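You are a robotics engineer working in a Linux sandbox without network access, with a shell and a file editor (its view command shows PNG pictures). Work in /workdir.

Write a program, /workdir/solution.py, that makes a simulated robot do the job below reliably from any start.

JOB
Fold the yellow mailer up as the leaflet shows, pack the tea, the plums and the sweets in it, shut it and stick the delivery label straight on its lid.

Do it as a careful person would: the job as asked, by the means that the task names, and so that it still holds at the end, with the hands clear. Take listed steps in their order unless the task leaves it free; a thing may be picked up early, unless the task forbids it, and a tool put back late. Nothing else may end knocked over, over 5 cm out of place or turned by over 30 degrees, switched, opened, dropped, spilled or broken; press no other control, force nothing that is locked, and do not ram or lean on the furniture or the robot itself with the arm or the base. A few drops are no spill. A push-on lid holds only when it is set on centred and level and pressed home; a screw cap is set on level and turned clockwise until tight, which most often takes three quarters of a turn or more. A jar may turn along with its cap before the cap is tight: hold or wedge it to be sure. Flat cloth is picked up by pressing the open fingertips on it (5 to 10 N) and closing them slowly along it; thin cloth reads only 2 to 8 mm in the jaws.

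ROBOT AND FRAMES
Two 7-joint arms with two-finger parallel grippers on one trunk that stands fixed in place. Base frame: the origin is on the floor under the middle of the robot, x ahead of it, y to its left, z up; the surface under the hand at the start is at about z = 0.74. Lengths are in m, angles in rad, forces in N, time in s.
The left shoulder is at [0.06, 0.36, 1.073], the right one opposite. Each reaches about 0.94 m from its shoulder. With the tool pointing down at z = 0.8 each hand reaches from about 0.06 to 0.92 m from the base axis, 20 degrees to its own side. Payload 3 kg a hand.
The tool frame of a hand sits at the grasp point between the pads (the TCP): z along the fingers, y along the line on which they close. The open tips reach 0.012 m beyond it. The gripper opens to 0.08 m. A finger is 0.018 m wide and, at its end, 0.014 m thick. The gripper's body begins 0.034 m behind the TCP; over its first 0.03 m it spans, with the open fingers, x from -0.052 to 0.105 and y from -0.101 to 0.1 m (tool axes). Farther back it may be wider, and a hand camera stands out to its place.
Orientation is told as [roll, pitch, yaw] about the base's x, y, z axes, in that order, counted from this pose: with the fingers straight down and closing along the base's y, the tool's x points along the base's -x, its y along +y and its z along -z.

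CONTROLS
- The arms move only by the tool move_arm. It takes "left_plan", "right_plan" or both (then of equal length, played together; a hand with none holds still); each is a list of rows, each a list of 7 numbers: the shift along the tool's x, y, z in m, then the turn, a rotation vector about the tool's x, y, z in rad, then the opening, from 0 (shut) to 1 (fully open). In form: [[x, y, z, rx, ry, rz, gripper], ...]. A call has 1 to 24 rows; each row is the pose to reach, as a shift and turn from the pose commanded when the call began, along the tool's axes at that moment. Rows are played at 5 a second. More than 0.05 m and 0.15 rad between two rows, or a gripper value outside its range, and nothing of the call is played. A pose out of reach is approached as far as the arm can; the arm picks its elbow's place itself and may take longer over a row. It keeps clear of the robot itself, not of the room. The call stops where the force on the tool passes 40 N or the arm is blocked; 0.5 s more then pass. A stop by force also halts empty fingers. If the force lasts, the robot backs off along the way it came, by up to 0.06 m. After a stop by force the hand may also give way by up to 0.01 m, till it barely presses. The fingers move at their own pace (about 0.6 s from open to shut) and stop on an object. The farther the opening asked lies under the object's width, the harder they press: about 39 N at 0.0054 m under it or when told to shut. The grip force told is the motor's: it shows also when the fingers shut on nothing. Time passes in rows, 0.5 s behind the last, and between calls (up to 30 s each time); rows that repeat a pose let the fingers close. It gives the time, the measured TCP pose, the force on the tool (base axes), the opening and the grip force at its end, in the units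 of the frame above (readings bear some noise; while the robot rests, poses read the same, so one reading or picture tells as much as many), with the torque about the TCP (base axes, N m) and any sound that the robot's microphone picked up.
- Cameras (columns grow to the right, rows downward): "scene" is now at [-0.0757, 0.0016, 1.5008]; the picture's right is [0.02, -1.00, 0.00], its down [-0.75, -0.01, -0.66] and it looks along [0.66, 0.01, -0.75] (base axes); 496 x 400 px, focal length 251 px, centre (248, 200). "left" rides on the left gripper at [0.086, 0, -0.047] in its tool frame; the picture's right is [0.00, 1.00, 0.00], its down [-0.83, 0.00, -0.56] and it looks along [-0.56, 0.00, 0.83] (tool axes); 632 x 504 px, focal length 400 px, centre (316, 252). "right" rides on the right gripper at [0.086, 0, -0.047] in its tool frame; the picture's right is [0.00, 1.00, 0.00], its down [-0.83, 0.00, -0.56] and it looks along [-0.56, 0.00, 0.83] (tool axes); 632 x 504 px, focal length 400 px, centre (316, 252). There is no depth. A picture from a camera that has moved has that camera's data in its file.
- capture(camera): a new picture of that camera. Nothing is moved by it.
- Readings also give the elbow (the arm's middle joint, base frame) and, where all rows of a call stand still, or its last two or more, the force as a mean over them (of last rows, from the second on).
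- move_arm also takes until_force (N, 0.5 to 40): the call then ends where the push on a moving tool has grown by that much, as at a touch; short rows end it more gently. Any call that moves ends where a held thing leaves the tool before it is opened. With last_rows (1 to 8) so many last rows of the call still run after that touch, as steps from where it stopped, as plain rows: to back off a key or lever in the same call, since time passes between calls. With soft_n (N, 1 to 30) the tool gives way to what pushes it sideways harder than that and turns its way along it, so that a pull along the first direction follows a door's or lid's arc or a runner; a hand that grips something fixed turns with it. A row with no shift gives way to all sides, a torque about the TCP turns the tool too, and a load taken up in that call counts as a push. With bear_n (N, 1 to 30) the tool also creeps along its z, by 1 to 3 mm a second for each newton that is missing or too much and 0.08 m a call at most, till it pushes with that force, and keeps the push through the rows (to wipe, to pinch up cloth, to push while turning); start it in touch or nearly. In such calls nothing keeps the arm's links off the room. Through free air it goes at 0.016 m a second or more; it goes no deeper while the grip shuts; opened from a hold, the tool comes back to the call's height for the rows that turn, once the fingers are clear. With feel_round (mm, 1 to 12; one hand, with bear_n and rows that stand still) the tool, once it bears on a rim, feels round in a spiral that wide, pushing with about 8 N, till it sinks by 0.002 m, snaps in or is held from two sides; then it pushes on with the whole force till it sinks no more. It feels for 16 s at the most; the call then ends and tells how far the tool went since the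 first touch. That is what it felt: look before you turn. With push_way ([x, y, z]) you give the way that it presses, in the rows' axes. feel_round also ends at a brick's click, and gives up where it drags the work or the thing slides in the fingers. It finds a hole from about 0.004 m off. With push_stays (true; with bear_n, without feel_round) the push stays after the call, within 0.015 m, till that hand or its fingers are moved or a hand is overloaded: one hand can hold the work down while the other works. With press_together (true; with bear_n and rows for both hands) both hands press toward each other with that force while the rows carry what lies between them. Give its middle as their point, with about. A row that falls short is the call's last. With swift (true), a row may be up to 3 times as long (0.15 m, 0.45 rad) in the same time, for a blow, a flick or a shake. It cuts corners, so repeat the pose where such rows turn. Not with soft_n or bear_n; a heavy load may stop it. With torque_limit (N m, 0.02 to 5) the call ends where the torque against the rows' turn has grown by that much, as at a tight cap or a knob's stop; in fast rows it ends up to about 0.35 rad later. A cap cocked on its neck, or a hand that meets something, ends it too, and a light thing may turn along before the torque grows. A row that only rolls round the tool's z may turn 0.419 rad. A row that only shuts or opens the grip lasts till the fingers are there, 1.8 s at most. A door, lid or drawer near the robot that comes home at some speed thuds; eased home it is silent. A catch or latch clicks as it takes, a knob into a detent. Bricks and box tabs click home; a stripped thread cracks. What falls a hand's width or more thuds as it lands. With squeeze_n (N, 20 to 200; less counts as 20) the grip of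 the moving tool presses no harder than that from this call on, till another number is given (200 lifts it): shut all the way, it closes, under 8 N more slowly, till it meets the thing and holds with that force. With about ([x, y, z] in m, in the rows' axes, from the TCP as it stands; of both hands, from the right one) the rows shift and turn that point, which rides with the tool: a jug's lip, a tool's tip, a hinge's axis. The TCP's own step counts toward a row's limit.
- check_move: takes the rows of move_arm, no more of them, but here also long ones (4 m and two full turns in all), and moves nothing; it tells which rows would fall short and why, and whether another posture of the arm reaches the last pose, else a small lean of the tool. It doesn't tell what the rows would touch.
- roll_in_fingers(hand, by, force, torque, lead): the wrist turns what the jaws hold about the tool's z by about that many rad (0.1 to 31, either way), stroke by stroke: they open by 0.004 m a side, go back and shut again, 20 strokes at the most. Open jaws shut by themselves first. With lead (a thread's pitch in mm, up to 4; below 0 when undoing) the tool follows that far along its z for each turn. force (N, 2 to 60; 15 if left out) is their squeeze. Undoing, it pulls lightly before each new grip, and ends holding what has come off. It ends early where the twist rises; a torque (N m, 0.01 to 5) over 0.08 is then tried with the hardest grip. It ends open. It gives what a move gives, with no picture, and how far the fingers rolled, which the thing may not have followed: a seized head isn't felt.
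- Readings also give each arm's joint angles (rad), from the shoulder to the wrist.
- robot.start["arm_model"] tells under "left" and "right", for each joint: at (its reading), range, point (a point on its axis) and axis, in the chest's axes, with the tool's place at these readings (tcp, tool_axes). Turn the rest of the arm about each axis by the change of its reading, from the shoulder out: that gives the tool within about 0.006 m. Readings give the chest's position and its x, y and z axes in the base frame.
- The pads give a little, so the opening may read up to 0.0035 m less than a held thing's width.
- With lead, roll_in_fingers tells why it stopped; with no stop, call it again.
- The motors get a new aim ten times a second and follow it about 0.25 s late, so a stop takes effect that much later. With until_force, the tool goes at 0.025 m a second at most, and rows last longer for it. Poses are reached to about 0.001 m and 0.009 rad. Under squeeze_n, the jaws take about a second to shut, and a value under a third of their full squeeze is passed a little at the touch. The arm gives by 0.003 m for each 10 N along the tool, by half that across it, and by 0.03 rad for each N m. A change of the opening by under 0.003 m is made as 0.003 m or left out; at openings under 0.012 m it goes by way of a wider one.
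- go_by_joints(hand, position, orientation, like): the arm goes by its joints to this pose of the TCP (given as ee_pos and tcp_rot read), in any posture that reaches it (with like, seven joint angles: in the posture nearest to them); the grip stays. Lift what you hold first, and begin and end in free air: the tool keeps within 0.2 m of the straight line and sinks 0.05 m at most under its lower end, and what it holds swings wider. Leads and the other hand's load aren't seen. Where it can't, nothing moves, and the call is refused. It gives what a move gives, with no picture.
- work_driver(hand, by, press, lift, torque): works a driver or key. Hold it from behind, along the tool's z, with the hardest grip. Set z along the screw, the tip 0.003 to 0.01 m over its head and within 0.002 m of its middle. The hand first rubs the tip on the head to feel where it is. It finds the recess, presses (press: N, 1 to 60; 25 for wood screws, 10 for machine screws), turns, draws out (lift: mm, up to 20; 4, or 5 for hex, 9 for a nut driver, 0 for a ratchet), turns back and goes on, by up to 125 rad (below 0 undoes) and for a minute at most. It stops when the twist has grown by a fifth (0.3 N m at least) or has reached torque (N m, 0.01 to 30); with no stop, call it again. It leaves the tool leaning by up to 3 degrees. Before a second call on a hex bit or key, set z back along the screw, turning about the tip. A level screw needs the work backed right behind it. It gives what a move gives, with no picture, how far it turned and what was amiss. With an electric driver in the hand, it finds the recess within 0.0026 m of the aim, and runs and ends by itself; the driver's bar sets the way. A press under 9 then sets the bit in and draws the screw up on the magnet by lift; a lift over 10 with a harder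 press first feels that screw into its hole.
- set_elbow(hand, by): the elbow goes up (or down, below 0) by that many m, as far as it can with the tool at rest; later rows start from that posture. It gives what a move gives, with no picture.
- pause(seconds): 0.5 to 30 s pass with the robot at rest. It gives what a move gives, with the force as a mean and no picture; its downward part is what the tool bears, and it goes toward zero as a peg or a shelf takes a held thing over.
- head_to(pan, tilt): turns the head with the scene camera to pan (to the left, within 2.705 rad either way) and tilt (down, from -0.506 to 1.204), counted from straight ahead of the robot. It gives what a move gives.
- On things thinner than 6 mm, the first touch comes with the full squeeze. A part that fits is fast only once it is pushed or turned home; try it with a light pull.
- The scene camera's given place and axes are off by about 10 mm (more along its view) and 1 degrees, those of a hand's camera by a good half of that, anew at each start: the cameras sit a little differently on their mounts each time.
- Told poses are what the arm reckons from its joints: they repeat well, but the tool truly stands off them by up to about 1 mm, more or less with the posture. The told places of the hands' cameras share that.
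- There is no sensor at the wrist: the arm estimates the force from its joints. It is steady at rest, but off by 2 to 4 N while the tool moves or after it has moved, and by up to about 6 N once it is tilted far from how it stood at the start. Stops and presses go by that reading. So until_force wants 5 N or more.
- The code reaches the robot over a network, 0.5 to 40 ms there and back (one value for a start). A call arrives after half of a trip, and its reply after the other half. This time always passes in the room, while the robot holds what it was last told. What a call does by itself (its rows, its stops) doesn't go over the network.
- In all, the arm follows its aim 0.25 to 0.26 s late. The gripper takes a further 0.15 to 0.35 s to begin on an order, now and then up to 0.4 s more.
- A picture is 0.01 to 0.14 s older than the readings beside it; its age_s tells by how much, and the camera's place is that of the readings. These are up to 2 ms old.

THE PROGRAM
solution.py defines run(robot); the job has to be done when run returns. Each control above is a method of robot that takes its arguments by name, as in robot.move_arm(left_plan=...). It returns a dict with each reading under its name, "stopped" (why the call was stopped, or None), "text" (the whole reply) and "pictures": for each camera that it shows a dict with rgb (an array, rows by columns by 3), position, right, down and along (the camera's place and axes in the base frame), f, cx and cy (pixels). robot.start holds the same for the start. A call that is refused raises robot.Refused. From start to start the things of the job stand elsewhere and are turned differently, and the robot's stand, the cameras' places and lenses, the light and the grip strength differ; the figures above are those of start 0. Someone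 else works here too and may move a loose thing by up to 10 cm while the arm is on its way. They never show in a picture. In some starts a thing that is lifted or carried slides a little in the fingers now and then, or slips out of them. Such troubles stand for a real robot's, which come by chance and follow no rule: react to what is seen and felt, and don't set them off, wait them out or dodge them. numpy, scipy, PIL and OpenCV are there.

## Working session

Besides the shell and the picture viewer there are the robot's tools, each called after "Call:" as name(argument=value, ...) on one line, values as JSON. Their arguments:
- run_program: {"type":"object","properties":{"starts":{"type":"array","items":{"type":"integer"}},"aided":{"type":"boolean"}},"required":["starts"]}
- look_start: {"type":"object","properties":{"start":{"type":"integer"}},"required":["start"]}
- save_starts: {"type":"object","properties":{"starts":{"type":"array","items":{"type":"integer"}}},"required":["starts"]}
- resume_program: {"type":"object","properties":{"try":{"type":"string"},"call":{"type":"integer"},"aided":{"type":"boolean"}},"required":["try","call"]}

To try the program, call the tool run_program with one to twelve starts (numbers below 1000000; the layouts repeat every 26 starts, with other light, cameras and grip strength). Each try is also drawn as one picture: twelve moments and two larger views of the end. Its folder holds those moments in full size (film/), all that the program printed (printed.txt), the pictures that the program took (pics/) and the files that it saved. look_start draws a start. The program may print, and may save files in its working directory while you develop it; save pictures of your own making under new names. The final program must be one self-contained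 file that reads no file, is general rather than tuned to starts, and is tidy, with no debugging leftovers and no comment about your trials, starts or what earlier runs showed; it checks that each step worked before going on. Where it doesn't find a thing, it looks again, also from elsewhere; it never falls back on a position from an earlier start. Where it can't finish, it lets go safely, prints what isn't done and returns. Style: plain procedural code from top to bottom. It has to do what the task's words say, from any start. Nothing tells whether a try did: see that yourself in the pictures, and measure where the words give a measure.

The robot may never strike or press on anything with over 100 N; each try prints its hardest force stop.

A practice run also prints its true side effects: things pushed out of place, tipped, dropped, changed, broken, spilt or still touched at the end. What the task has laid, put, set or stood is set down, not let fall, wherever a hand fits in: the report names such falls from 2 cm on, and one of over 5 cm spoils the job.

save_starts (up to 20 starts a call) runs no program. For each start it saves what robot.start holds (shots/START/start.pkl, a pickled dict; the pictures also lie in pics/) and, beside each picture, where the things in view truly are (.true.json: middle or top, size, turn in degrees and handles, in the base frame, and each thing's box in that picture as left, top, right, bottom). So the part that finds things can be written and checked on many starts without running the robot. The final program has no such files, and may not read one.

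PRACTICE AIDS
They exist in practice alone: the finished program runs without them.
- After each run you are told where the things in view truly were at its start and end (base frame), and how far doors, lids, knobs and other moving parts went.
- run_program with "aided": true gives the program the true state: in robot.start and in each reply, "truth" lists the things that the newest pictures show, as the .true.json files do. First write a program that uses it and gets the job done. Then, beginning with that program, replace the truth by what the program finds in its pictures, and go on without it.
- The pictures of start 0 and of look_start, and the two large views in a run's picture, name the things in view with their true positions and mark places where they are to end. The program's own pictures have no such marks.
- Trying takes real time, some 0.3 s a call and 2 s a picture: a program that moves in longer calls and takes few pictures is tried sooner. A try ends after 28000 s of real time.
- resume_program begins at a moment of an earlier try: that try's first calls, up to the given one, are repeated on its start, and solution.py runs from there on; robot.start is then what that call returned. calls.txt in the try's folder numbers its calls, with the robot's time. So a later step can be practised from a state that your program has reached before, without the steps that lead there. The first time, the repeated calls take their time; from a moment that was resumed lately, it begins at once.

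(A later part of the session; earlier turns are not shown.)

Call:
run_program(starts=[7], aided=true)

```text
start 7: the program ran to its end; ended at 39 s after 33 calls; force stops 0; side effects: none; picture: runs/004_start7/film.png
truly, at the start (base frame, m): yellow mailer middle [0.483, -0.07, 0.741], turned -92.0 degrees; tea middle [0.6, 0.191, 0.752], turned 150.0 degrees; yellow mailer inside top [0.487, -0.07, 0.743], turned -92.0 degrees; plums middle [0.604, 0.305, 0.751], turned 93.0 degrees; sweets middle [0.434, 0.243, 0.749], turned 127.0 degrees; delivery label middle [0.54, -0.504, 0.815], turned -68.0 degrees; yellow mailer right lid wing middle [0.654, -0.186, 0.741], turned to 0.0 degrees (shut 90.0, open 0.0); yellow mailer right back ear middle [0.565, -0.193, 0.741], turned to 0.0 degrees (shut 90.0, open 0.0); yellow mailer lid middle [0.657, -0.076, 0.741], turned to -0.0 degrees (shut 90.0, open 0.0); yellow mailer back wall middle [0.571, -0.073, 0.741], turned to -0.0 degrees (shut 90.0, open 0.0); yellow mailer right outer wall middle [0.478, -0.199, 0.741], turned to -0.0 degrees (shut 90.0, open 0.0); yellow mailer tuck flap middle [0.74, -0.08, 0.741], turned to -0.0 degrees (shut 90.0, open 0.0); yellow mailer right inner wall middle [0.475, -0.266, 0.741], turned to 0.0 degrees (shut 90.0, open 0.0); yellow mailer left inner wall middle [0.491, 0.126, 0.741], turned to 0.0 degrees (shut 90.0, open 0.0); yellow mailer left lid wing middle [0.662, 0.033, 0.741], turned to 0.0 degrees (shut 90.0, open 0.0); yellow mailer left wall top middle [0.489, 0.093, 0.741], turned to 0.0 degrees (shut 90.0, open 0.0)
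truly, at the end (base frame, m): yellow mailer middle [0.483, -0.07, 0.741], turned -92.0 degrees; tea middle [0.6, 0.191, 0.752], turned 150.0 degrees; yellow mailer inside top [0.487, -0.07, 0.743], turned -92.0 degrees; plums middle [0.604, 0.305, 0.751], turned 93.0 degrees; sweets middle [0.434, 0.243, 0.749], turned 127.0 degrees; delivery label middle [0.54, -0.504, 0.815], turned -68.0 degrees; yellow mailer back wall middle [0.571, -0.073, 0.741], turned to -0.0 degrees (shut 90.0, open 0.0); yellow mailer front wall middle [0.395, -0.066, 0.741], turned to 0.0 degrees (shut 90.0, open 0.0); yellow mailer left outer wall middle [0.488, 0.059, 0.741], turned to -0.0 degrees (shut 90.0, open 0.0); yellow mailer left back ear middle [0.574, 0.047, 0.741], turned to 0.0 degrees (shut 90.0, open 0.0); yellow mailer right outer wall middle [0.478, -0.199, 0.741], turned to -0.0 degrees (shut 90.0, open 0.0); yellow mailer right back ear middle [0.565, -0.193, 0.741], turned to 0.0 degrees (shut 90.0, open 0.0); yellow mailer left front ear middle [0.401, 0.054, 0.741], turned to -0.0 degrees (shut 90.0, open 0.0); yellow mailer lid middle [0.657, -0.076, 0.741], turned to -0.0 degrees (shut 90.0, open 0.0); yellow mailer left wall top middle [0.489, 0.093, 0.741], turned to 0.0 degrees (shut 90.0, open 0.0); yellow mailer right front ear middle [0.392, -0.187, 0.741], turned to -0.0 degrees (shut 90.0, open 0.0)
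truly, parts that move: yellow mailer right lid wing turns from 90 (shut) to 0 (open) degrees: 0 at the start, 0 to 0 on the way, 0 at the end; yellow mailer right back ear turns from 90 (shut) to 0 (open) degrees: 0 at the start, 0 to 0 on the way, 0 at the end; yellow mailer lid turns from 90 (shut) to 0 (open) degrees: -0 at the start, -0 to -0 on the way, -0 at the end; yellow mailer back wall turns from 90 (shut) to 0 (open) degrees: -0 at the start, -0 to -0 on the way, -0 at the end; yellow mailer right outer wall turns from 90 (shut) to 0 (open) degrees: -0 at the start, -0 to -0 on the way, -0 at the end; yellow mailer tuck flap turns from 90 (shut) to 0 (open) degrees: -0 at the start, -0 to -0 on the way, -0 at the end; yellow mailer right inner wall turns from 90 (shut) to 0 (open) degrees: 0 at the start, 0 to 0 on the way, 0 at the end; yellow mailer left inner wall turns from 90 (shut) to 0 (open) degrees: 0 at the start, 0 to 0 on the way, 0 at the end
.0, 'shut_open': [90.0, 0.0]}
{'name': 'yellow mailer left inner wall', 'centre': [0.491, 0.126, 0.741], 'handles': [[0.492, 0.149, 0.741]], 'moves': 'turns', 'axis': [1.0, -0.04, 0.0], 'pivot': [0.49, 0.096, 0.741], 'now': 0.0, 'shut_open': [90.0, 0.0]}
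{'name': 'yellow mailer left lid wing', 'centre': [0.662, 0.033, 0.741], 'handles': [[0.675, 0.054, 0.741]], 'moves': 'turns', 'axis': [1.0, -0.04, 0.0], 'pivot': [0.659, 0.011, 0.741], 'now': 0.0, 'shut_open': [90.0, 0.0]}
{'name': 'yellow mailer left wall top', 'centre': [0.489, 0.093, 0.741], 'moves': 'turns', 'axis': [1.0, -0.04, 0.0], 'pivot': [0.489, 0.089, 0.741], 'now': 0.0, 'shut_open': [90.0, 0.0]}
[ 0.6075914 -0.07       1.1057287] [0.         0.59826491 0.        ] [0.6078, -0.0701, 1.1061]
[ 0.5275914 -0.19       0.8757287] [0.         0.59826491 0.        ] [0.5255, -0.1902, 0.8755]
[0.5275914 0.05      0.8757287] [0.         0.59826491 0.        ] [0.5287, 0.0495, 0.8764]
[ 0.6975914 -0.12       0.8757287] [0.         0.59826491 0.        ] [0.6982, -0.1198, 0.876]
[ 0.6975914 -0.02       0.8757287] [0.         0.59826491 0.        ] [0.6966, -0.1078, 0.8752]
[ 0.4675914 -0.07       0.8757287] [0.         0.59826491 0.        ] [0.4672, -0.0697, 0.876]
[ 0.6045914 -0.49       0.9127287] [0.         0.59826491 0.        ] [0.6048, -0.49, 0.9131]
[ 0.50152437 -0.50949188  0.90276003] [-1.11022302e-16 -3.23329003e-01  3.21750554e-01] [0.5007, -0.5103, 0.9027]
[ 0.52244489 -0.44493387  0.89050138] [-5.55111512e-17 -4.03087418e-01 -8.76058051e-01] [0.5232, -0.444, 0.8906]
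[ 0.5       -0.1327287  1.0745914] [ 5.55111512e-16 -9.72531415e-01  1.57079633e+00] [0.4998, -0.1318, 1.0744] [-0.01, -0.972, 1.58]
t: 38.6
left_ee_pos: [0.5012, -0.0651, 1.0286]
left_tcp_rot: [0.009, 0.007, 1.579]
left_force: [3.8, 32.6, -11.4]
left_mean force: [3.81, 32.66, -11.29]
left_moment: [-1.31, 0.17, -0.06]
left_opening: 0.032
left_grip_force: 0.1
left_joint angles: [-1.243, -0.759, 1.737, 1.824, 0.799, 1.279, 1.847]
left_elbow: [0.0639, 0.1179, 1.293]
right_ee_pos: [0.5033, -0.1453, 1.0792]
right_tcp_rot: [-0.005, -0.981, 1.571]
right_force: [0.1, -31.2, 11.5]
right_mean force: [0.13, -31.19, 11.46]
right_moment: [-0.22, 0.57, 0.4]
right_opening: 0.08
right_grip_force: 0.0
right_joint angles: [1.593, -0.878, -1.292, 2.529, 0.175, 0.567, -1.422]
right_elbow: [0.1441, -0.587, 1.2929]
chest position: [-0.0001, 0.0001, 1.073]
chest axes: [[1.0, 0.0, 0.0], [0.0, 1.0, 0.0], [0.0, 0.0, 1.0]]
head pan, tilt: [-0.103, 0.911]
```

```bash
cd /workdir; cat > dev/mont.py <<'E'
import sys,glob,os
from PIL import Image, ImageOps, ImageDraw
# usage: mont.py rundir cols scale [idx list / slice]
d=sys.argv[1]; cols=int(sys.argv[2]); sc=float(sys.argv[3])
if not os.path.isdir(d): d=sorted(glob.glob(f'/workdir/runs/{int(d):03d}_*'))[0]
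fs=[f for f in sorted(glob.glob(d+'/pics/*.png'),key=lambda f:int(os.path.basename(f).split('_')[0])) if not os.path.basename(f).startswith('000_')]
print(len(fs),'pics')
if len(sys.argv)>4:
    sel=[]
    for a in sys.argv[4:]:
        if ':' in a: sel+=fs[slice(*[int(x) if x else None for x in a.split(':')])]
        else: sel.append(fs[int(a)])
    fs=sel
w,h=int(632*sc),int(504*sc)
W=Image.new('RGB',(w*cols,h*((len(fs)+cols-1)//cols)))
for i,f in enumerate(fs):
    im=Image.open(f).convert('RGB')
    if 'scene' not in f: im=im.rotate(180)
    im=im.point(lambda v:int(255*(v/255)**0.7)).resize((w,h),Image.LANCZOS)
    ImageDraw.Draw(im).text((3,3),os.path.basename(f)[:-4],fill=(255,0,0))
    W.paste(im,((i%cols)*w,(i//cols)*h))
W.save('/workdir/m1.png')
E
python3 dev/mont.py 4 3 1.0 0:9; cp m1.png m2.png;  python3 dev/mont.py 4 3 0.9 9:14
```

```text
14 pics
14 pics
```

View /workdir/m2.png

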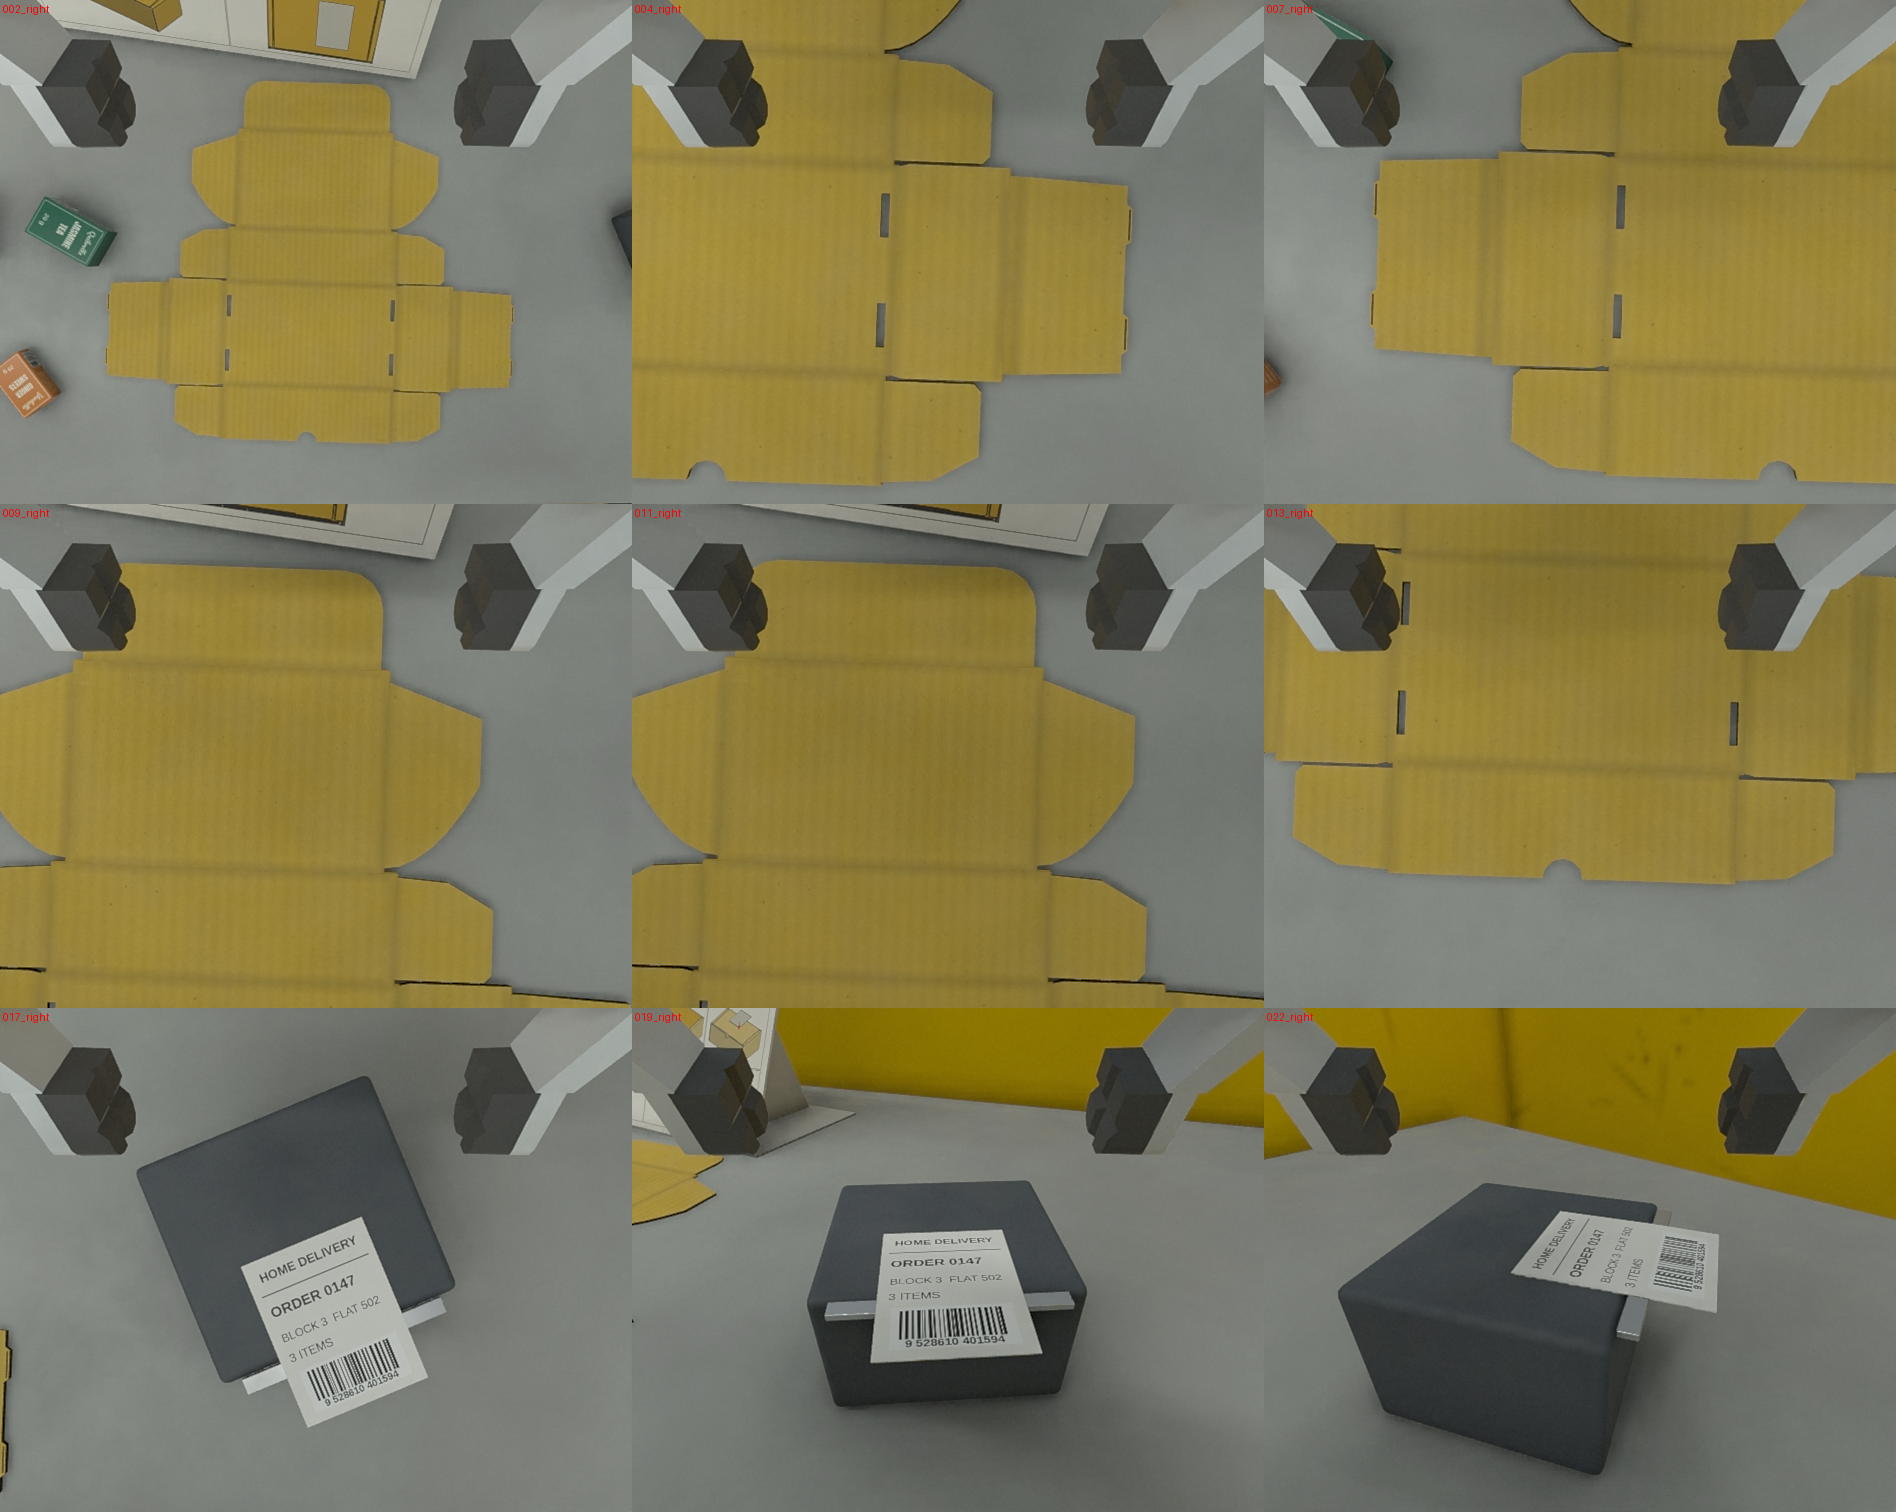

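View /workdir/m1.png

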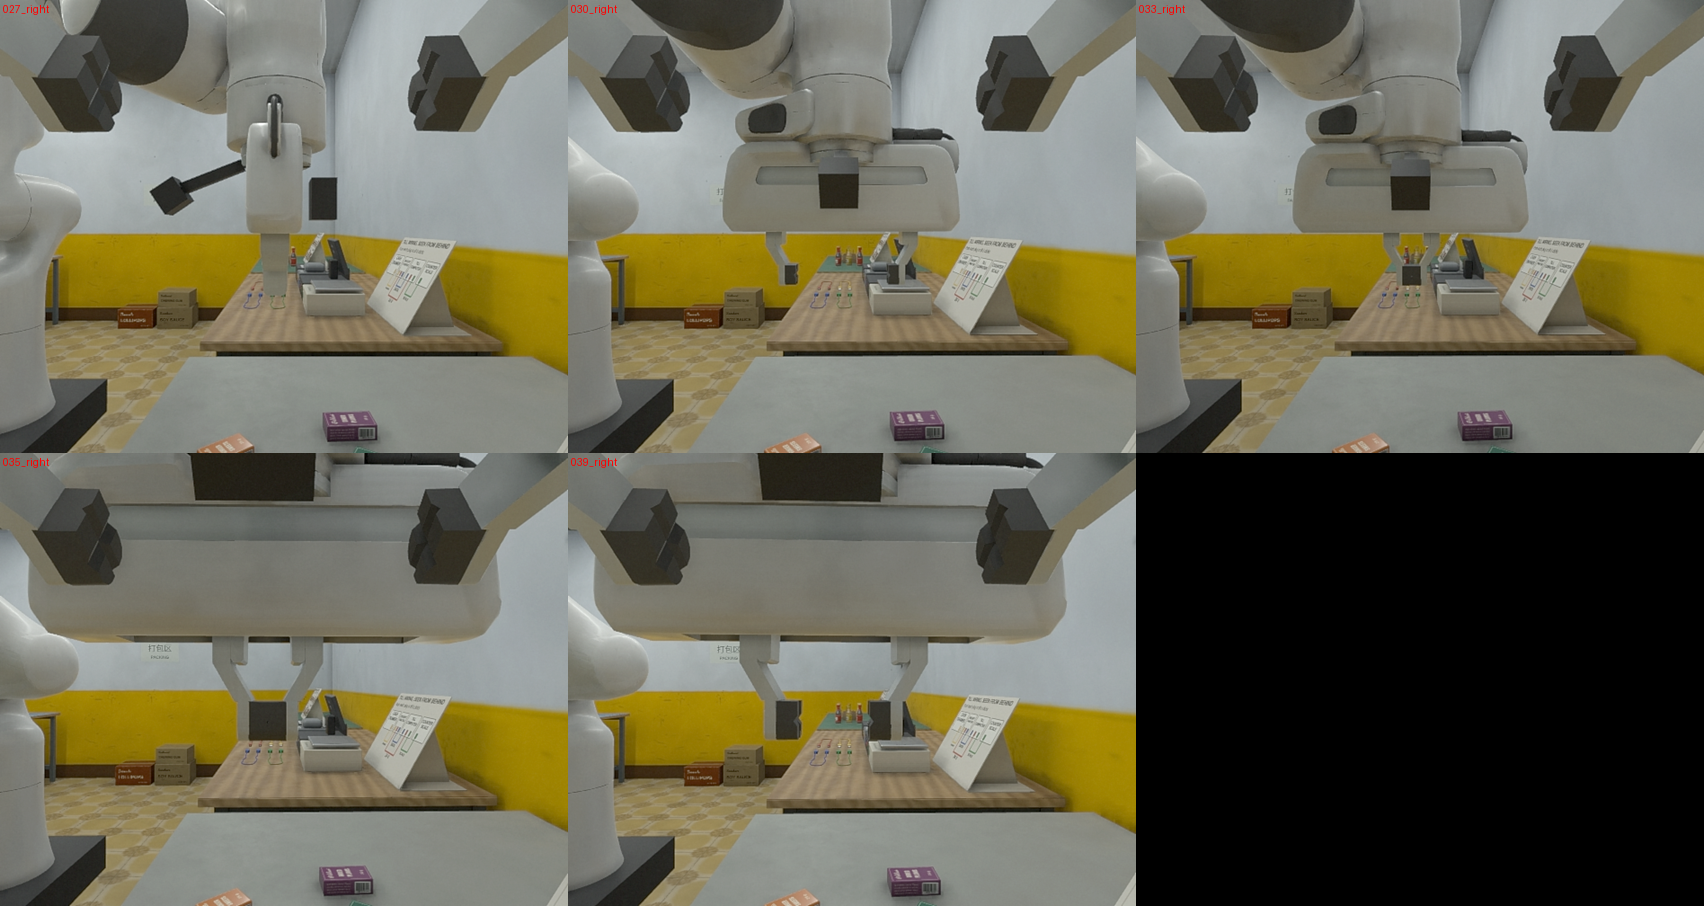

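```bash
cd /workdir; cat > dev/rect.py <<'E'
import json,numpy as np,cv2
def load(f):
    c=json.load(open(f+'.json')); c={k:np.array(v) for k,v in c.items()}
    c['rgb']=cv2.imread(f+'.png')[:,:,::-1].copy(); return c
def proj(c,P):
    d=np.asarray(P)-c['position']; z=d@c['along']
    return np.stack([c['cx']+c['f']*(d@c['right'])/z,c['cy']+c['f']*(d@c['down'])/z],-1)
def rect(c,o,yaw,xr,yr,res,z):
    X,Y=np.meshgrid(np.arange(xr[0],xr[1],res),np.arange(yr[1],yr[0],-res))
    ca,sa=np.cos(yaw),np.sin(yaw)
    P=np.stack([o[0]+ca*X-sa*Y,o[1]+sa*X+ca*Y,0*X+z],-1)
    uv=proj(c,P).astype(np.float32)
    return cv2.remap(c['rgb'],uv[...,0],uv[...,1],cv2.INTER_CUBIC)
E
python3 - <<'E'
import sys; sys.path.insert(0,'dev')
from rect import *
res=0.00025
out=[]
for f,xr,yr in [('004',(-0.02,0.25),(-0.13,0.13)),('009',(-0.12,0.15),(0.04,0.30))]:
    c=load(f'runs/004_start7/pics/{f}_right')
    im=rect(c,(0.483,-0.07),np.radians(-92.2),xr,yr,res,0.743).copy()
    im=(255*(im/255.)**0.7).astype(np.uint8)
    for x in np.arange(np.ceil(xr[0]*100),xr[1]*100):
        u=int(round((x/100-xr[0])/res)); cv2.line(im,(u,0),(u,im.shape[0]),(0,0,255) if x%5==0 else (120,120,200),1); cv2.putText(im,str(int(x)),(u+2,12),0,0.45,(255,0,0))
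    for y in np.arange(np.ceil(yr[0]*100),yr[1]*100):
        v=int(round((yr[1]-y/100)/res)); cv2.line(im,(0,v),(im.shape[1],v),(0,0,255) if y%5==0 else (120,120,200),1); cv2.putText(im,str(int(y)),(2,v-2),0,0.45,(255,0,0))
    out.append(im[:1040,:1080])
cv2.imwrite('m1.png',np.hstack(out)[:,:,::-1])
E
```

```text
(no output)
```

View /workdir/m1.png

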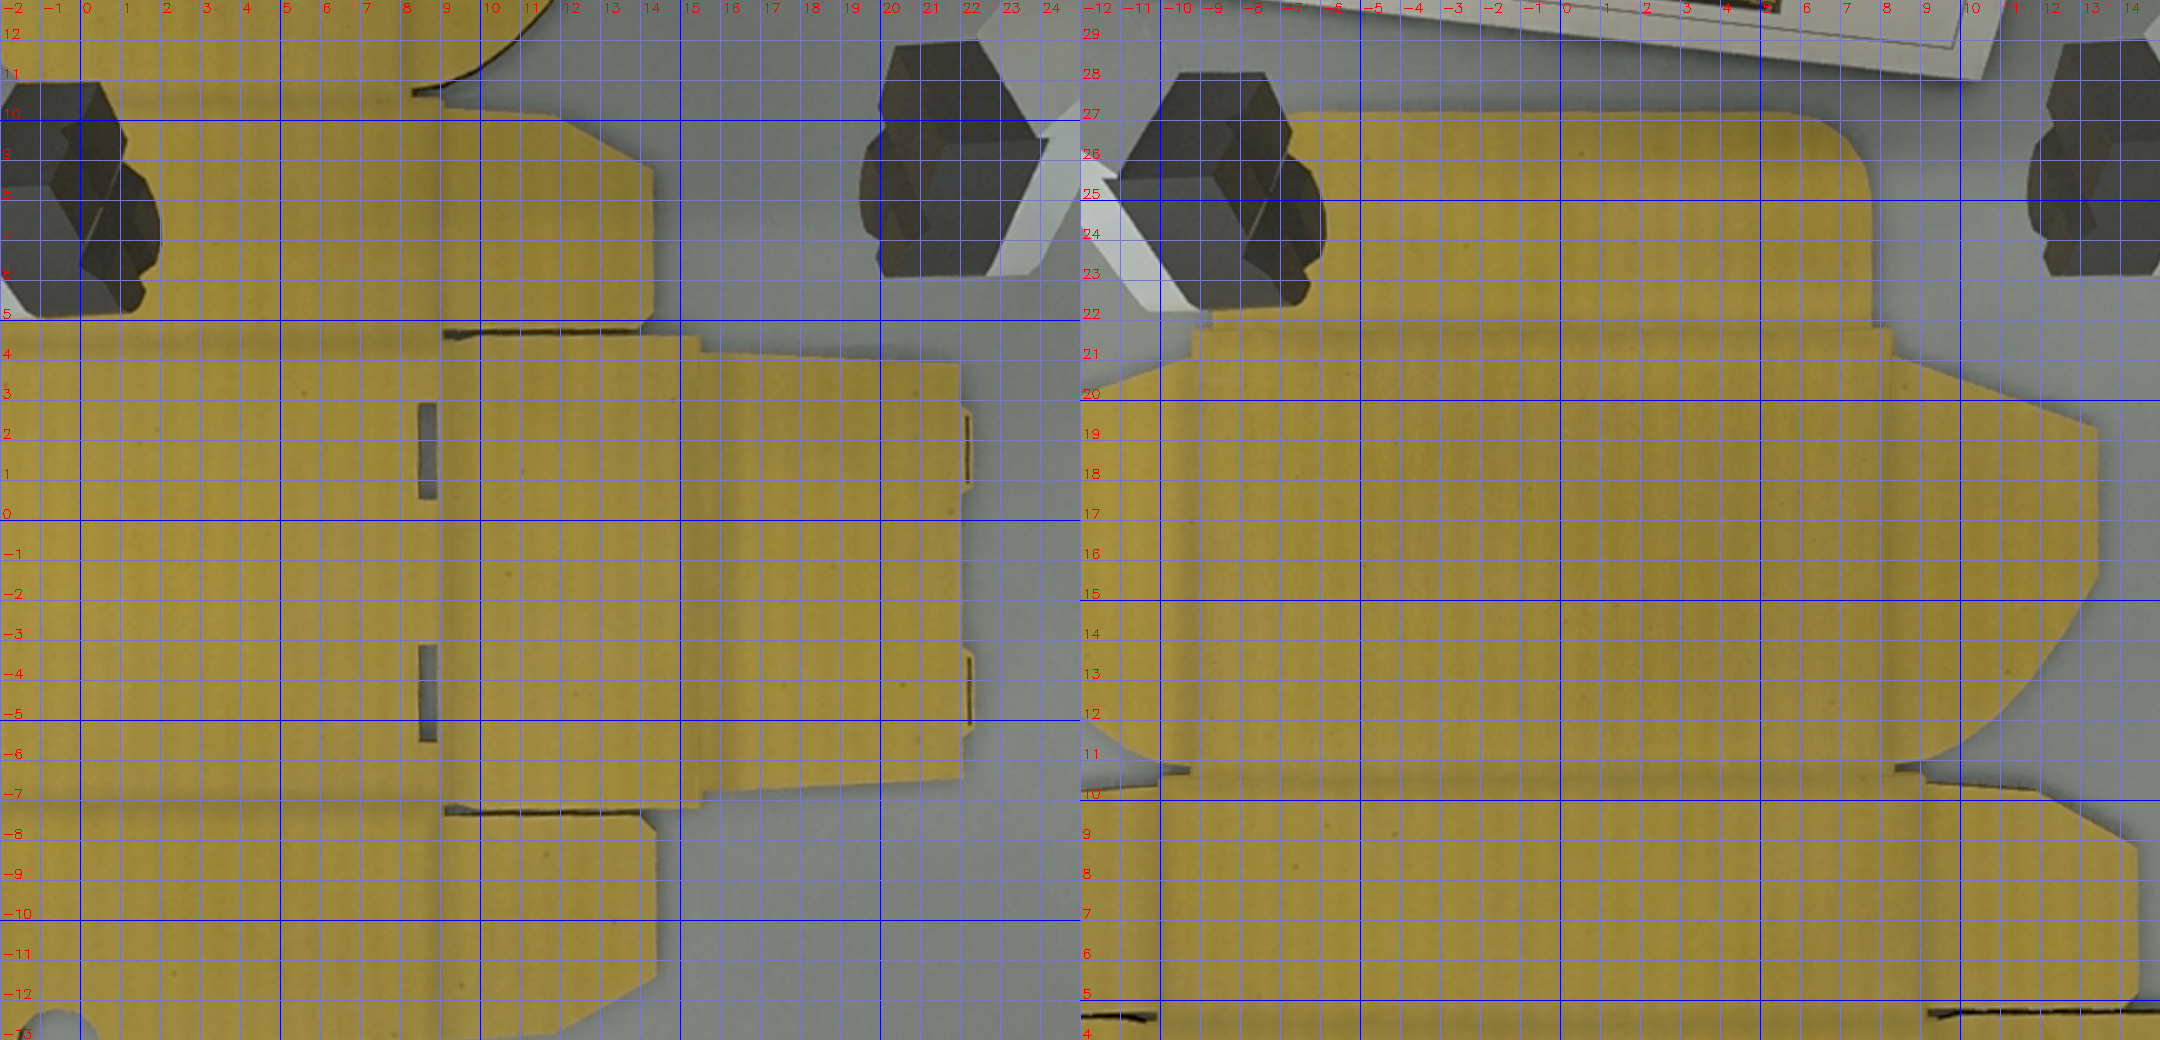

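```bash
cd /workdir
cat > dev/lib1.py <<'E'
import numpy as np, cv2, time
from scipy.spatial.transform import Rotation as Rot
R0=np.diag([-1.,1.,-1.])
S={}
np.set_printoptions(precision=4,suppress=True,linewidth=200)
def rpy2R(r): return Rot.from_euler('xyz',r).as_matrix()@R0
def R2rpy(R): return Rot.from_matrix(R@R0.T).as_euler('xyz')
def unit(v): v=np.array(v,float); return v/np.linalg.norm(v)
def rotv(v): return Rot.from_rotvec(np.array(v,float)).as_matrix()
def Rz(a): return rotv([0,0,a])
D=np.pi/180
def meas(h):
    r=S['r']; return np.array(r[h+'_ee_pos']),rpy2R(r[h+'_tcp_rot'])
def init(robot):
    S['robot']=robot; S['r']=robot.start; S['g']={h:min(1,robot.start[h+'_opening']/0.08) for h in ('left','right')}
    S['g']={h:(0. if g<0.1 else g) for h,g in S['g'].items()}
    S['cmd']={h:meas(h) for h in ('left','right')}; S['T']={}
def densify(h,way,step,rstep):
    p0,Ra=S['cmd'][h]; g0=S['g'][h]; out=[]
    for w in way:
        p,R=np.array(w[0],float),w[1]; g=w[2] if len(w)>2 and w[2] is not None else g0
        rv=Rot.from_matrix(R@Ra.T).as_rotvec()
        n=int(max(1,np.ceil(np.linalg.norm(p-p0)/step),np.ceil(np.linalg.norm(rv)/rstep)))
        out.append((p0,Ra,p,rv,g,n)); p0,Ra,g0=p,R,g
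    return out
def play(ways,step=0.045,rstep=0.13,**kw):
    segs={h:densify(h,w,step,rstep) for h,w in ways.items()}
    m=len(next(iter(segs.values()))); pts={h:[] for h in ways}
    for k in range(m):
        n=max(s[k][5] for s in segs.values())
        for h,s in segs.items():
            p0,Ra,p,rv,g,_=s[k]
            pts[h]+=[(p0+(p-p0)*i/n,rotv(rv*i/n)@Ra,g) for i in range(1,n+1)]
    N=len(pts[h])
    for a in range(0,N,24):
        plans={}
        for h in ways:
            p0,Ra=S['cmd'][h]
            plans[h+'_plan']=[[float(x) for x in list(Ra.T@(p-p0))+list(Rot.from_matrix(Ra.T@R).as_rotvec())+[g]] for p,R,g in pts[h][a:a+24]]
        r=S['robot'].move_arm(**plans,**kw); S['r']=r
        for h in ways:
            p,R,g=pts[h][a:a+24][-1]; S['g'][h]=g; pm,Rm=meas(h)
            if r['stopped'] or 'bear_n' in kw or 'soft_n' in kw or np.linalg.norm(pm-p)>0.012:
                if not r['stopped'] and not kw: print('SHORT',h,p,pm,r['text'][-400:])
                S['cmd'][h]=(pm,Rm if np.linalg.norm(Rot.from_matrix(Rm@R.T).as_rotvec())>0.03 else R)
            else: S['cmd'][h]=(p,R)
        if r['stopped']:
            if 'until_force' not in kw: print('STOPPED',r['stopped'])
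            return r
    return r
def move(h,p,R=None,g=None,**kw):
    return play({h:[(p,S['cmd'][h][1] if R is None else R,g)]},**kw)
def rel(h,d,g=None,**kw): return move(h,S['cmd'][h][0]+np.array(d),None,g,**kw)
def grip(h,g,**kw): return move(h,S['cmd'][h][0],None,g,**kw)
def show(h,tag=''):
    r=S['r']; print(f"t{r['t']:.1f}",tag,h[0],'cmd',S['cmd'][h][0],'meas',np.array(r[h+'_ee_pos']),'F',r[h+'_force'],'op',r[h+'_opening'],r['stopped'] or '',[ (k,v) for k,v in r.items() if 'sound' in k or 'heard' in k])
def cam_pose(c,look,up):
    along=unit(np.array(look)-c); down=-(np.array(up)-along*(along@np.array(up))); down=unit(down); right=np.cross(down,along)
    Ct=np.array([[0,1,0],[-0.8263,0,-0.5632],[-0.5632,0,0.8263]]).T
    R=np.array([right,down,along]).T@Ct.T
    return c-R@np.array([0.086,0,-0.047]),R
def snap(cam='scene',tag=''):
    r=S['robot'].capture(camera=cam); out=[]
    for t in r.get('truth',[]):
        n=t['name'].replace('yellow mailer ','')
        S['T'][n]=t
        if 'now' in t and abs(t['now'])>0.5: out.append(f"{n}={t['now']}")
        if n=='yellow mailer': out.append(f"M{t['centre']} y{t['yaw']} t{t['tilt']}")
    print('  snap',cam,tag,'; '.join(out)); return r
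def frame(c,yaw):
    S['o']=np.array([c[0],c[1],0.74]); S['yaw']=yaw
def W(x,y=None,z=None):
    v=np.array(x,float) if y is None else np.array([x,y,z],float)
    return S['o']+Rz(S['yaw'])@v
def V(x,y=None,z=None):
    v=np.array(x,float) if y is None else np.array([x,y,z],float)
    return Rz(S['yaw'])@v
def tool(zdir,xdir):
    z=unit(V(zdir)); x=V(xdir); x=unit(x-z*(z@x)); return np.array([x,np.cross(z,x),z]).T
E
cat dev/lib1.py > solution.py; cat >> solution.py <<'E'
def run(robot):
    init(robot)
    frame((0.483,-0.07),-92.2*D)
    # left presses the base, right lifts the front wall
    RL=tool([0.3,-0.3,-1],[0,1,0])
    RL=tool([0.35,0,-1],[-1,0,0])
    RR=tool([0,0,-1],[0,-1,0])
    print(R2rpy(RL),R2rpy(RR))
    play({'left':[(W(-0.04,0.03,0.15),rpy2R([0,0,0]),0)],'right':[(W(0.2,-0.135,0.15),RR,0)]})
    RL=tool([0,-0.0,-1],[0,-1,0])
    RL=tool([0.5,0,-1],[-1,0,0])
    move('left',W(-0.04,0.03,0.03),RL); show('left')
    rel('left',[0,0,-0.03],until_force=6); show('left','touch')
    rel('left',[0,0,-0.002]); show('left')
    rel('left',[0,0,-0.002]); show('left')
    move('right',W(0.06,-0.135,0.06)); show('right')
    move('right',W(0.06,-0.135,0.02)); show('right')
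    r=rel('right',[0,0,-0.02],until_force=5); show('right','touch'); print(r['text'])
    for i in range(5):
        rel('right',[0,0,0.0005]); show('right')
    snap('right'); snap('scene')
    for i in range(5):
        rel('right',[0,0,-0.0005]); show('right')
    rel('right',[0,0,0.002]); show('right')
    for i in range(10):
        rel('right',V(0,0.001,0)); show('right')
    snap('right'); snap('left')
E
```

```text
(no output)
```

Call:
run_program(starts=[7], aided=true)

```text
start 7: the program ran to its end; ended at 27 s after 33 calls; force stops 1, the hardest at 40 N; side effects: order box is still touched; order box front is still touched; picture: runs/005_start7/film.png
truly, at the start (base frame, m): yellow mailer middle [0.483, -0.07, 0.741], turned -92.0 degrees; tea middle [0.6, 0.191, 0.752], turned 150.0 degrees; yellow mailer inside top [0.487, -0.07, 0.743], turned -92.0 degrees; plums middle [0.604, 0.305, 0.751], turned 93.0 degrees; sweets middle [0.434, 0.243, 0.749], turned 127.0 degrees; delivery label middle [0.54, -0.504, 0.815], turned -68.0 degrees; yellow mailer right lid wing middle [0.654, -0.186, 0.741], turned to 0.0 degrees (shut 90.0, open 0.0); yellow mailer right back ear middle [0.565, -0.193, 0.741], turned to 0.0 degrees (shut 90.0, open 0.0); yellow mailer lid middle [0.657, -0.076, 0.741], turned to -0.0 degrees (shut 90.0, open 0.0); yellow mailer back wall middle [0.571, -0.073, 0.741], turned to -0.0 degrees (shut 90.0, open 0.0); yellow mailer right outer wall middle [0.478, -0.199, 0.741], turned to -0.0 degrees (shut 90.0, open 0.0); yellow mailer tuck flap middle [0.74, -0.08, 0.741], turned to -0.0 degrees (shut 90.0, open 0.0); yellow mailer right inner wall middle [0.475, -0.266, 0.741], turned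 to 0.0 degrees (shut 90.0, open 0.0); yellow mailer left inner wall middle [0.491, 0.126, 0.741], turned to 0.0 degrees (shut 90.0, open 0.0); yellow mailer left lid wing middle [0.662, 0.033, 0.741], turned to 0.0 degrees (shut 90.0, open 0.0); yellow mailer left wall top middle [0.489, 0.093, 0.741], turned to 0.0 degrees (shut 90.0, open 0.0)
truly, at the end (base frame, m): yellow mailer middle [0.484, -0.07, 0.742], turned -92.0 degrees; yellow mailer inside top [0.488, -0.07, 0.743], turned -92.0 degrees; plums middle [0.604, 0.305, 0.751], turned 93.0 degrees; sweets middle [0.434, 0.243, 0.749], turned 127.0 degrees; delivery label middle [0.54, -0.504, 0.815], turned -68.0 degrees; yellow mailer right front ear middle [0.393, -0.187, 0.742], turned to 0.0 degrees (shut 90.0, open 0.0); yellow mailer back wall middle [0.572, -0.073, 0.741], turned to -0.0 degrees (shut 90.0, open 0.0); yellow mailer front wall middle [0.396, -0.067, 0.741], turned to -0.0 degrees (shut 90.0, open 0.0); yellow mailer left outer wall middle [0.489, 0.059, 0.742], turned to 0.0 degrees (shut 90.0, open 0.0); yellow mailer left back ear middle [0.575, 0.047, 0.742], turned to 0.0 degrees (shut 90.0, open 0.0); yellow mailer left front ear middle [0.402, 0.054, 0.742], turned to 0.0 degrees (shut 90.0, open 0.0); yellow mailer right outer wall middle [0.479, -0.199, 0.742], turned to 0.0 degrees (shut 90.0, open 0.0); yellow mailer lid middle [0.658, -0.076, 0.741], turned to 0.0 degrees (shut 90.0, open 0.0); yellow mailer left inner wall middle [0.491, 0.126, 0.742], turned to -0.0 degrees (shut 90.0, open 0.0); yellow mailer right wall top middle [0.478, -0.233, 0.742], turned to -0.0 degrees (shut 90.0, open 0.0); yellow mailer right back ear middle [0.566, -0.194, 0.742], turned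 to 0.0 degrees (shut 90.0, open 0.0)
truly, parts that move: yellow mailer right lid wing turns from 90 (shut) to 0 (open) degrees: 0 at the start, 0 to 0 on the way, 0 at the end; yellow mailer right back ear turns from 90 (shut) to 0 (open) degrees: 0 at the start, 0 to 0 on the way, 0 at the end; yellow mailer lid turns from 90 (shut) to 0 (open) degrees: -0 at the start, -0 to -0 on the way, 0 at the end; yellow mailer back wall turns from 90 (shut) to 0 (open) degrees: -0 at the start, -0 to -0 on the way, -0 at the end; yellow mailer right outer wall turns from 90 (shut) to 0 (open) degrees: -0 at the start, -0 to -0 on the way, 0 at the end; yellow mailer tuck flap turns from 90 (shut) to 0 (open) degrees: -0 at the start, -0 to -0 on the way, -0 at the end; yellow mailer right inner wall turns from 90 (shut) to 0 (open) degrees: 0 at the start, 0 to 0 on the way, 0 at the end; yellow mailer left inner wall turns from 90 (shut) to 0 (open) degrees: 0 at the start, 0 to 0 on the way, -0 at the end

stops so far: 1, the hardest at 40 N
stopped in row 1 (right hand): the force on the tool passed its limit at 40 N (the readings are from after the stop); the commanded pose is now the measured one
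t12.8  r cmd [ 0.3445 -0.1255  0.7529] meas [ 0.344  -0.1253  0.7523] F [0.0, -1.7, -0.5] op 0.0  []
t13.6  r cmd [ 0.3445 -0.1255  0.7534] meas [ 0.3438 -0.1254  0.7533] F [-0.3, -0.7, 0.8] op 0.0  []
t14.3  r cmd [ 0.3445 -0.1255  0.7539] meas [ 0.3437 -0.1253  0.7533] F [-0.2, -0.7, 0.8] op 0.0  []
t15.0  r cmd [ 0.3445 -0.1255  0.7544] meas [ 0.344  -0.1253  0.7543] F [0.1, -0.5, 0.2] op 0.0  []
t15.7  r cmd [ 0.3445 -0.1255  0.7549] meas [ 0.3439 -0.1252  0.7543] F [0.0, -0.4, 0.1] op 0.0  []
  snap right  M[0.483, -0.07, 0.741] y-92.0 t0
  snap scene  M[0.483, -0.07, 0.741] y-92.0 t0
t16.4  r cmd [ 0.3445 -0.1255  0.7544] meas [ 0.3439 -0.1252  0.7543] F [0.0, -0.5, 0.1] op 0.0  []
t17.1  r cmd [ 0.3445 -0.1255  0.7539] meas [ 0.3437 -0.1253  0.7532] F [-0.2, -0.7, 0.0] op 0.0  []
t17.9  r cmd [ 0.3445 -0.1255  0.7534] meas [ 0.3438 -0.1253  0.7533] F [-0.3, -0.7, 0.0] op 0.0  []
t18.6  r cmd [ 0.3445 -0.1255  0.7529] meas [ 0.3436 -0.125   0.7524] F [0.9, 0.7, -1.3] op 0.0  []
t19.3  r cmd [ 0.3445 -0.1255  0.7524] meas [ 0.3438 -0.1251  0.7523] F [1.0, 0.6, -1.3] op 0.0  []
t20.0  r cmd [ 0.3445 -0.1255  0.7544] meas [ 0.3439 -0.1255  0.7537] F [0.5, 1.2, -0.8] op 0.0  []
t20.7  r cmd [ 0.3455 -0.1255  0.7544] meas [ 0.3447 -0.1255  0.7538] F [0.0, 0.6, -1.7] op 0.0  []
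t21.4  r cmd [ 0.3465 -0.1256  0.7544] meas [ 0.3459 -0.1255  0.7538] F [0.8, 0.7, 0.4] op 0.0  []
t22.1  r cmd [ 0.3475 -0.1256  0.7544] meas [ 0.3467 -0.1257  0.7537] F [-1.4, 0.3, -2.0] op 0.0  []
t22.8  r cmd [ 0.3485 -0.1257  0.7544] meas [ 0.3485 -0.1252  0.7538] F [-0.8, 0.0, -1.8] op 0.0  []
t23.5  r cmd [ 0.3495 -0.1257  0.7544] meas [ 0.3494 -0.1253  0.7539] F [-1.2, 1.0, -1.9] op 0.0  []
t24.2  r cmd [ 0.3505 -0.1257  0.7544] meas [ 0.3504 -0.1253  0.7538] F [-0.9, -1.3, -1.0] op 0.0  []
t25.0  r cmd [ 0.3515 -0.1258  0.7544] meas [ 0.3517 -0.1255  0.7539] F [-1.9, -0.4, -0.8] op 0.0  []
t25.7  r cmd [ 0.3525 -0.1258  0.7544] meas [ 0.3525 -0.1257  0.7537] F [-2.4, 0.6, -0.5] op 0.0  []
t26.4  r cmd [ 0.3535 -0.1258  0.7544] meas [ 0.3534 -0.1259  0.754 ] F [-1.7, 0.6, -1.3] op 0.0  []
t27.1  r cmd [ 0.3545 -0.1259  0.7544] meas [ 0.3546 -0.1259  0.7539] F [-0.4, 1.6, -1.7] op 0.0  []
  snap right  M[0.484, -0.07, 0.742] y-92.0 t0
  snap left  M[0.484, -0.07, 0.742] y-92.0 t0
```

```bash
cd /workdir; d=$(ls -d runs/* | tail -1); cat $d/printed.txt; python3 dev/mont.py $d 4 0.7
```

```text
[ 0.     -0.3367 -1.6092] [ 0.      0.     -0.0384]
t6.1  l cmd [ 0.5145 -0.0312  0.77  ] meas [ 0.5139 -0.031   0.7703] F [1.4, 0.7, 0.9] op 0.0  []
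t7.5 touch l cmd [ 0.5147 -0.0308  0.758 ] meas [ 0.5147 -0.0308  0.758 ] F [0.1, 0.2, 1.3] op 0.0 stopped in row 1 (left hand): the force on the tool changed by as much as was asked; the commanded pose now lies on the row's line, as far along as the tool got []
t8.2  l cmd [ 0.5147 -0.0308  0.756 ] meas [ 0.5144 -0.0307  0.7579] F [1.3, 0.1, 4.3] op 0.0  []
t8.9  l cmd [ 0.5147 -0.0308  0.754 ] meas [ 0.5144 -0.0307  0.7578] F [-1.9, 1.4, 9.7] op 0.0  []
t10.4  r cmd [ 0.3458 -0.1248  0.8   ] meas [ 0.3442 -0.1244  0.7995] F [1.0, -0.3, 0.6] op 0.0  []
t11.1  r cmd [ 0.3458 -0.1248  0.76  ] meas [ 0.3439 -0.1249  0.7592] F [1.4, 0.8, 1.2] op 0.0  []
t12.1 touch r cmd [ 0.3445 -0.1255  0.7524] meas [ 0.3445 -0.1255  0.7524] F [-0.6, 0.9, -0.3] op 0.0 stopped in row 1 (right hand): the force on the tool passed its limit at 40 N (the readings are from after the stop); the commanded pose is now the measured one []
t: 12.1
left_ee_pos: [0.5144, -0.0308, 0.758]
left_tcp_rot: [0.007, -0.466, -1.611]
left_force: [-0.1, 0.3, 1.0]
left_moment: [-0.16, 0.06, 0.08]
left_opening: 0.0
left_grip_force: 17.5
left_joint angles: [-0.127, 0.902, 0.684, 2.114, -0.569, 0.133, -0.747]
left_elbow: [0.352, 0.3448, 1.2189]
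right_ee_pos: [0.3445, -0.1255, 0.7524]
right_tcp_rot: [-0.002, 0.002, -0.036]
right_force: [-0.6, 0.9, -0.3]
right_moment: [-0.27, 0.17, 0.1]
right_opening: 0.0
right_grip_force: 16.6
right_joint angles: [0.281, 0.387, 0.22, 2.691, -0.852, 0.112, 1.368]
right_elbow: [0.2409, -0.289, 1.3349]
right joints allow a turn about the tool's z of: [2.269, -5.236]
chest position: [0.0, 0.0001, 1.073]
chest axes: [[1.0, 0.0, -0.0001], [0.0, 1.0, 0.0], [0.0001, 0.0, 1.0]]
head pan, tilt: [-0.103, 0.911]
stops so far: 1, the hardest at 40 N
stopped in row 1 (right hand): the force on the tool passed its limit at 40 N (the readings are from after the stop); the commanded pose is now the measured one
t12.8  r cmd [ 0.3445 -0.1255  0.7529] meas [ 0.344  -0.1253  0.7523] F [0.0, -1.7, -0.5] op 0.0  []
t13.6  r cmd [ 0.3445 -0.1255  0.7534] meas [ 0.3438 -0.1254  0.7533] F [-0.3, -0.7, 0.8] op 0.0  []
t14.3  r cmd [ 0.3445 -0.1255  0.7539] meas [ 0.3437 -0.1253  0.7533] F [-0.2, -0.7, 0.8] op 0.0  []
t15.0  r cmd [ 0.3445 -0.1255  0.7544] meas [ 0.344  -0.1253  0.7543] F [0.1, -0.5, 0.2] op 0.0  []
t15.7  r cmd [ 0.3445 -0.1255  0.7549] meas [ 0.3439 -0.1252  0.7543] F [0.0, -0.4, 0.1] op 0.0  []
  snap right  M[0.483, -0.07, 0.741] y-92.0 t0
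  snap scene  M[0.483, -0.07, 0.741] y-92.0 t0
t16.4  r cmd [ 0.3445 -0.1255  0.7544] meas [ 0.3439 -0.1252  0.7543] F [0.0, -0.5, 0.1] op 0.0  []
t17.1  r cmd [ 0.3445 -0.1255  0.7539] meas [ 0.3437 -0.1253  0.7532] F [-0.2, -0.7, 0.0] op 0.0  []
t17.9  r cmd [ 0.3445 -0.1255  0.7534] meas [ 0.3438 -0.1253  0.7533] F [-0.3, -0.7, 0.0] op 0.0  []
t18.6  r cmd [ 0.3445 -0.1255  0.7529] meas [ 0.3436 -0.125   0.7524] F [0.9, 0.7, -1.3] op 0.0  []
t19.3  r cmd [ 0.3445 -0.1255  0.7524] meas [ 0.3438 -0.1251  0.7523] F [1.0, 0.6, -1.3] op 0.0  []
t20.0  r cmd [ 0.3445 -0.1255  0.7544] meas [ 0.3439 -0.1255  0.7537] F [0.5, 1.2, -0.8] op 0.0  []
t20.7  r cmd [ 0.3455 -0.1255  0.7544] meas [ 0.3447 -0.1255  0.7538] F [0.0, 0.6, -1.7] op 0.0  []
t21.4  r cmd [ 0.3465 -0.1256  0.7544] meas [ 0.3459 -0.1255  0.7538] F [0.8, 0.7, 0.4] op 0.0  []
t22.1  r cmd [ 0.3475 -0.1256  0.7544] meas [ 0.3467 -0.1257  0.7537] F [-1.4, 0.3, -2.0] op 0.0  []
t22.8  r cmd [ 0.3485 -0.1257  0.7544] meas [ 0.3485 -0.1252  0.7538] F [-0.8, 0.0, -1.8] op 0.0  []
t23.5  r cmd [ 0.3495 -0.1257  0.7544] meas [ 0.3494 -0.1253  0.7539] F [-1.2, 1.0, -1.9] op 0.0  []
t24.2  r cmd [ 0.3505 -0.1257  0.7544] meas [ 0.3504 -0.1253  0.7538] F [-0.9, -1.3, -1.0] op 0.0  []
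t25.0  r cmd [ 0.3515 -0.1258  0.7544] meas [ 0.3517 -0.1255  0.7539] F [-1.9, -0.4, -0.8] op 0.0  []
t25.7  r cmd [ 0.3525 -0.1258  0.7544] meas [ 0.3525 -0.1257  0.7537] F [-2.4, 0.6, -0.5] op 0.0  []
t26.4  r cmd [ 0.3535 -0.1258  0.7544] meas [ 0.3534 -0.1259  0.754 ] F [-1.7, 0.6, -1.3] op 0.0  []
t27.1  r cmd [ 0.3545 -0.1259  0.7544] meas [ 0.3546 -0.1259  0.7539] F [-0.4, 1.6, -1.7] op 0.0  []
  snap right  M[0.484, -0.07, 0.742] y-92.0 t0
  snap left  M[0.484, -0.07, 0.742] y-92.0 t0
4 pics
```

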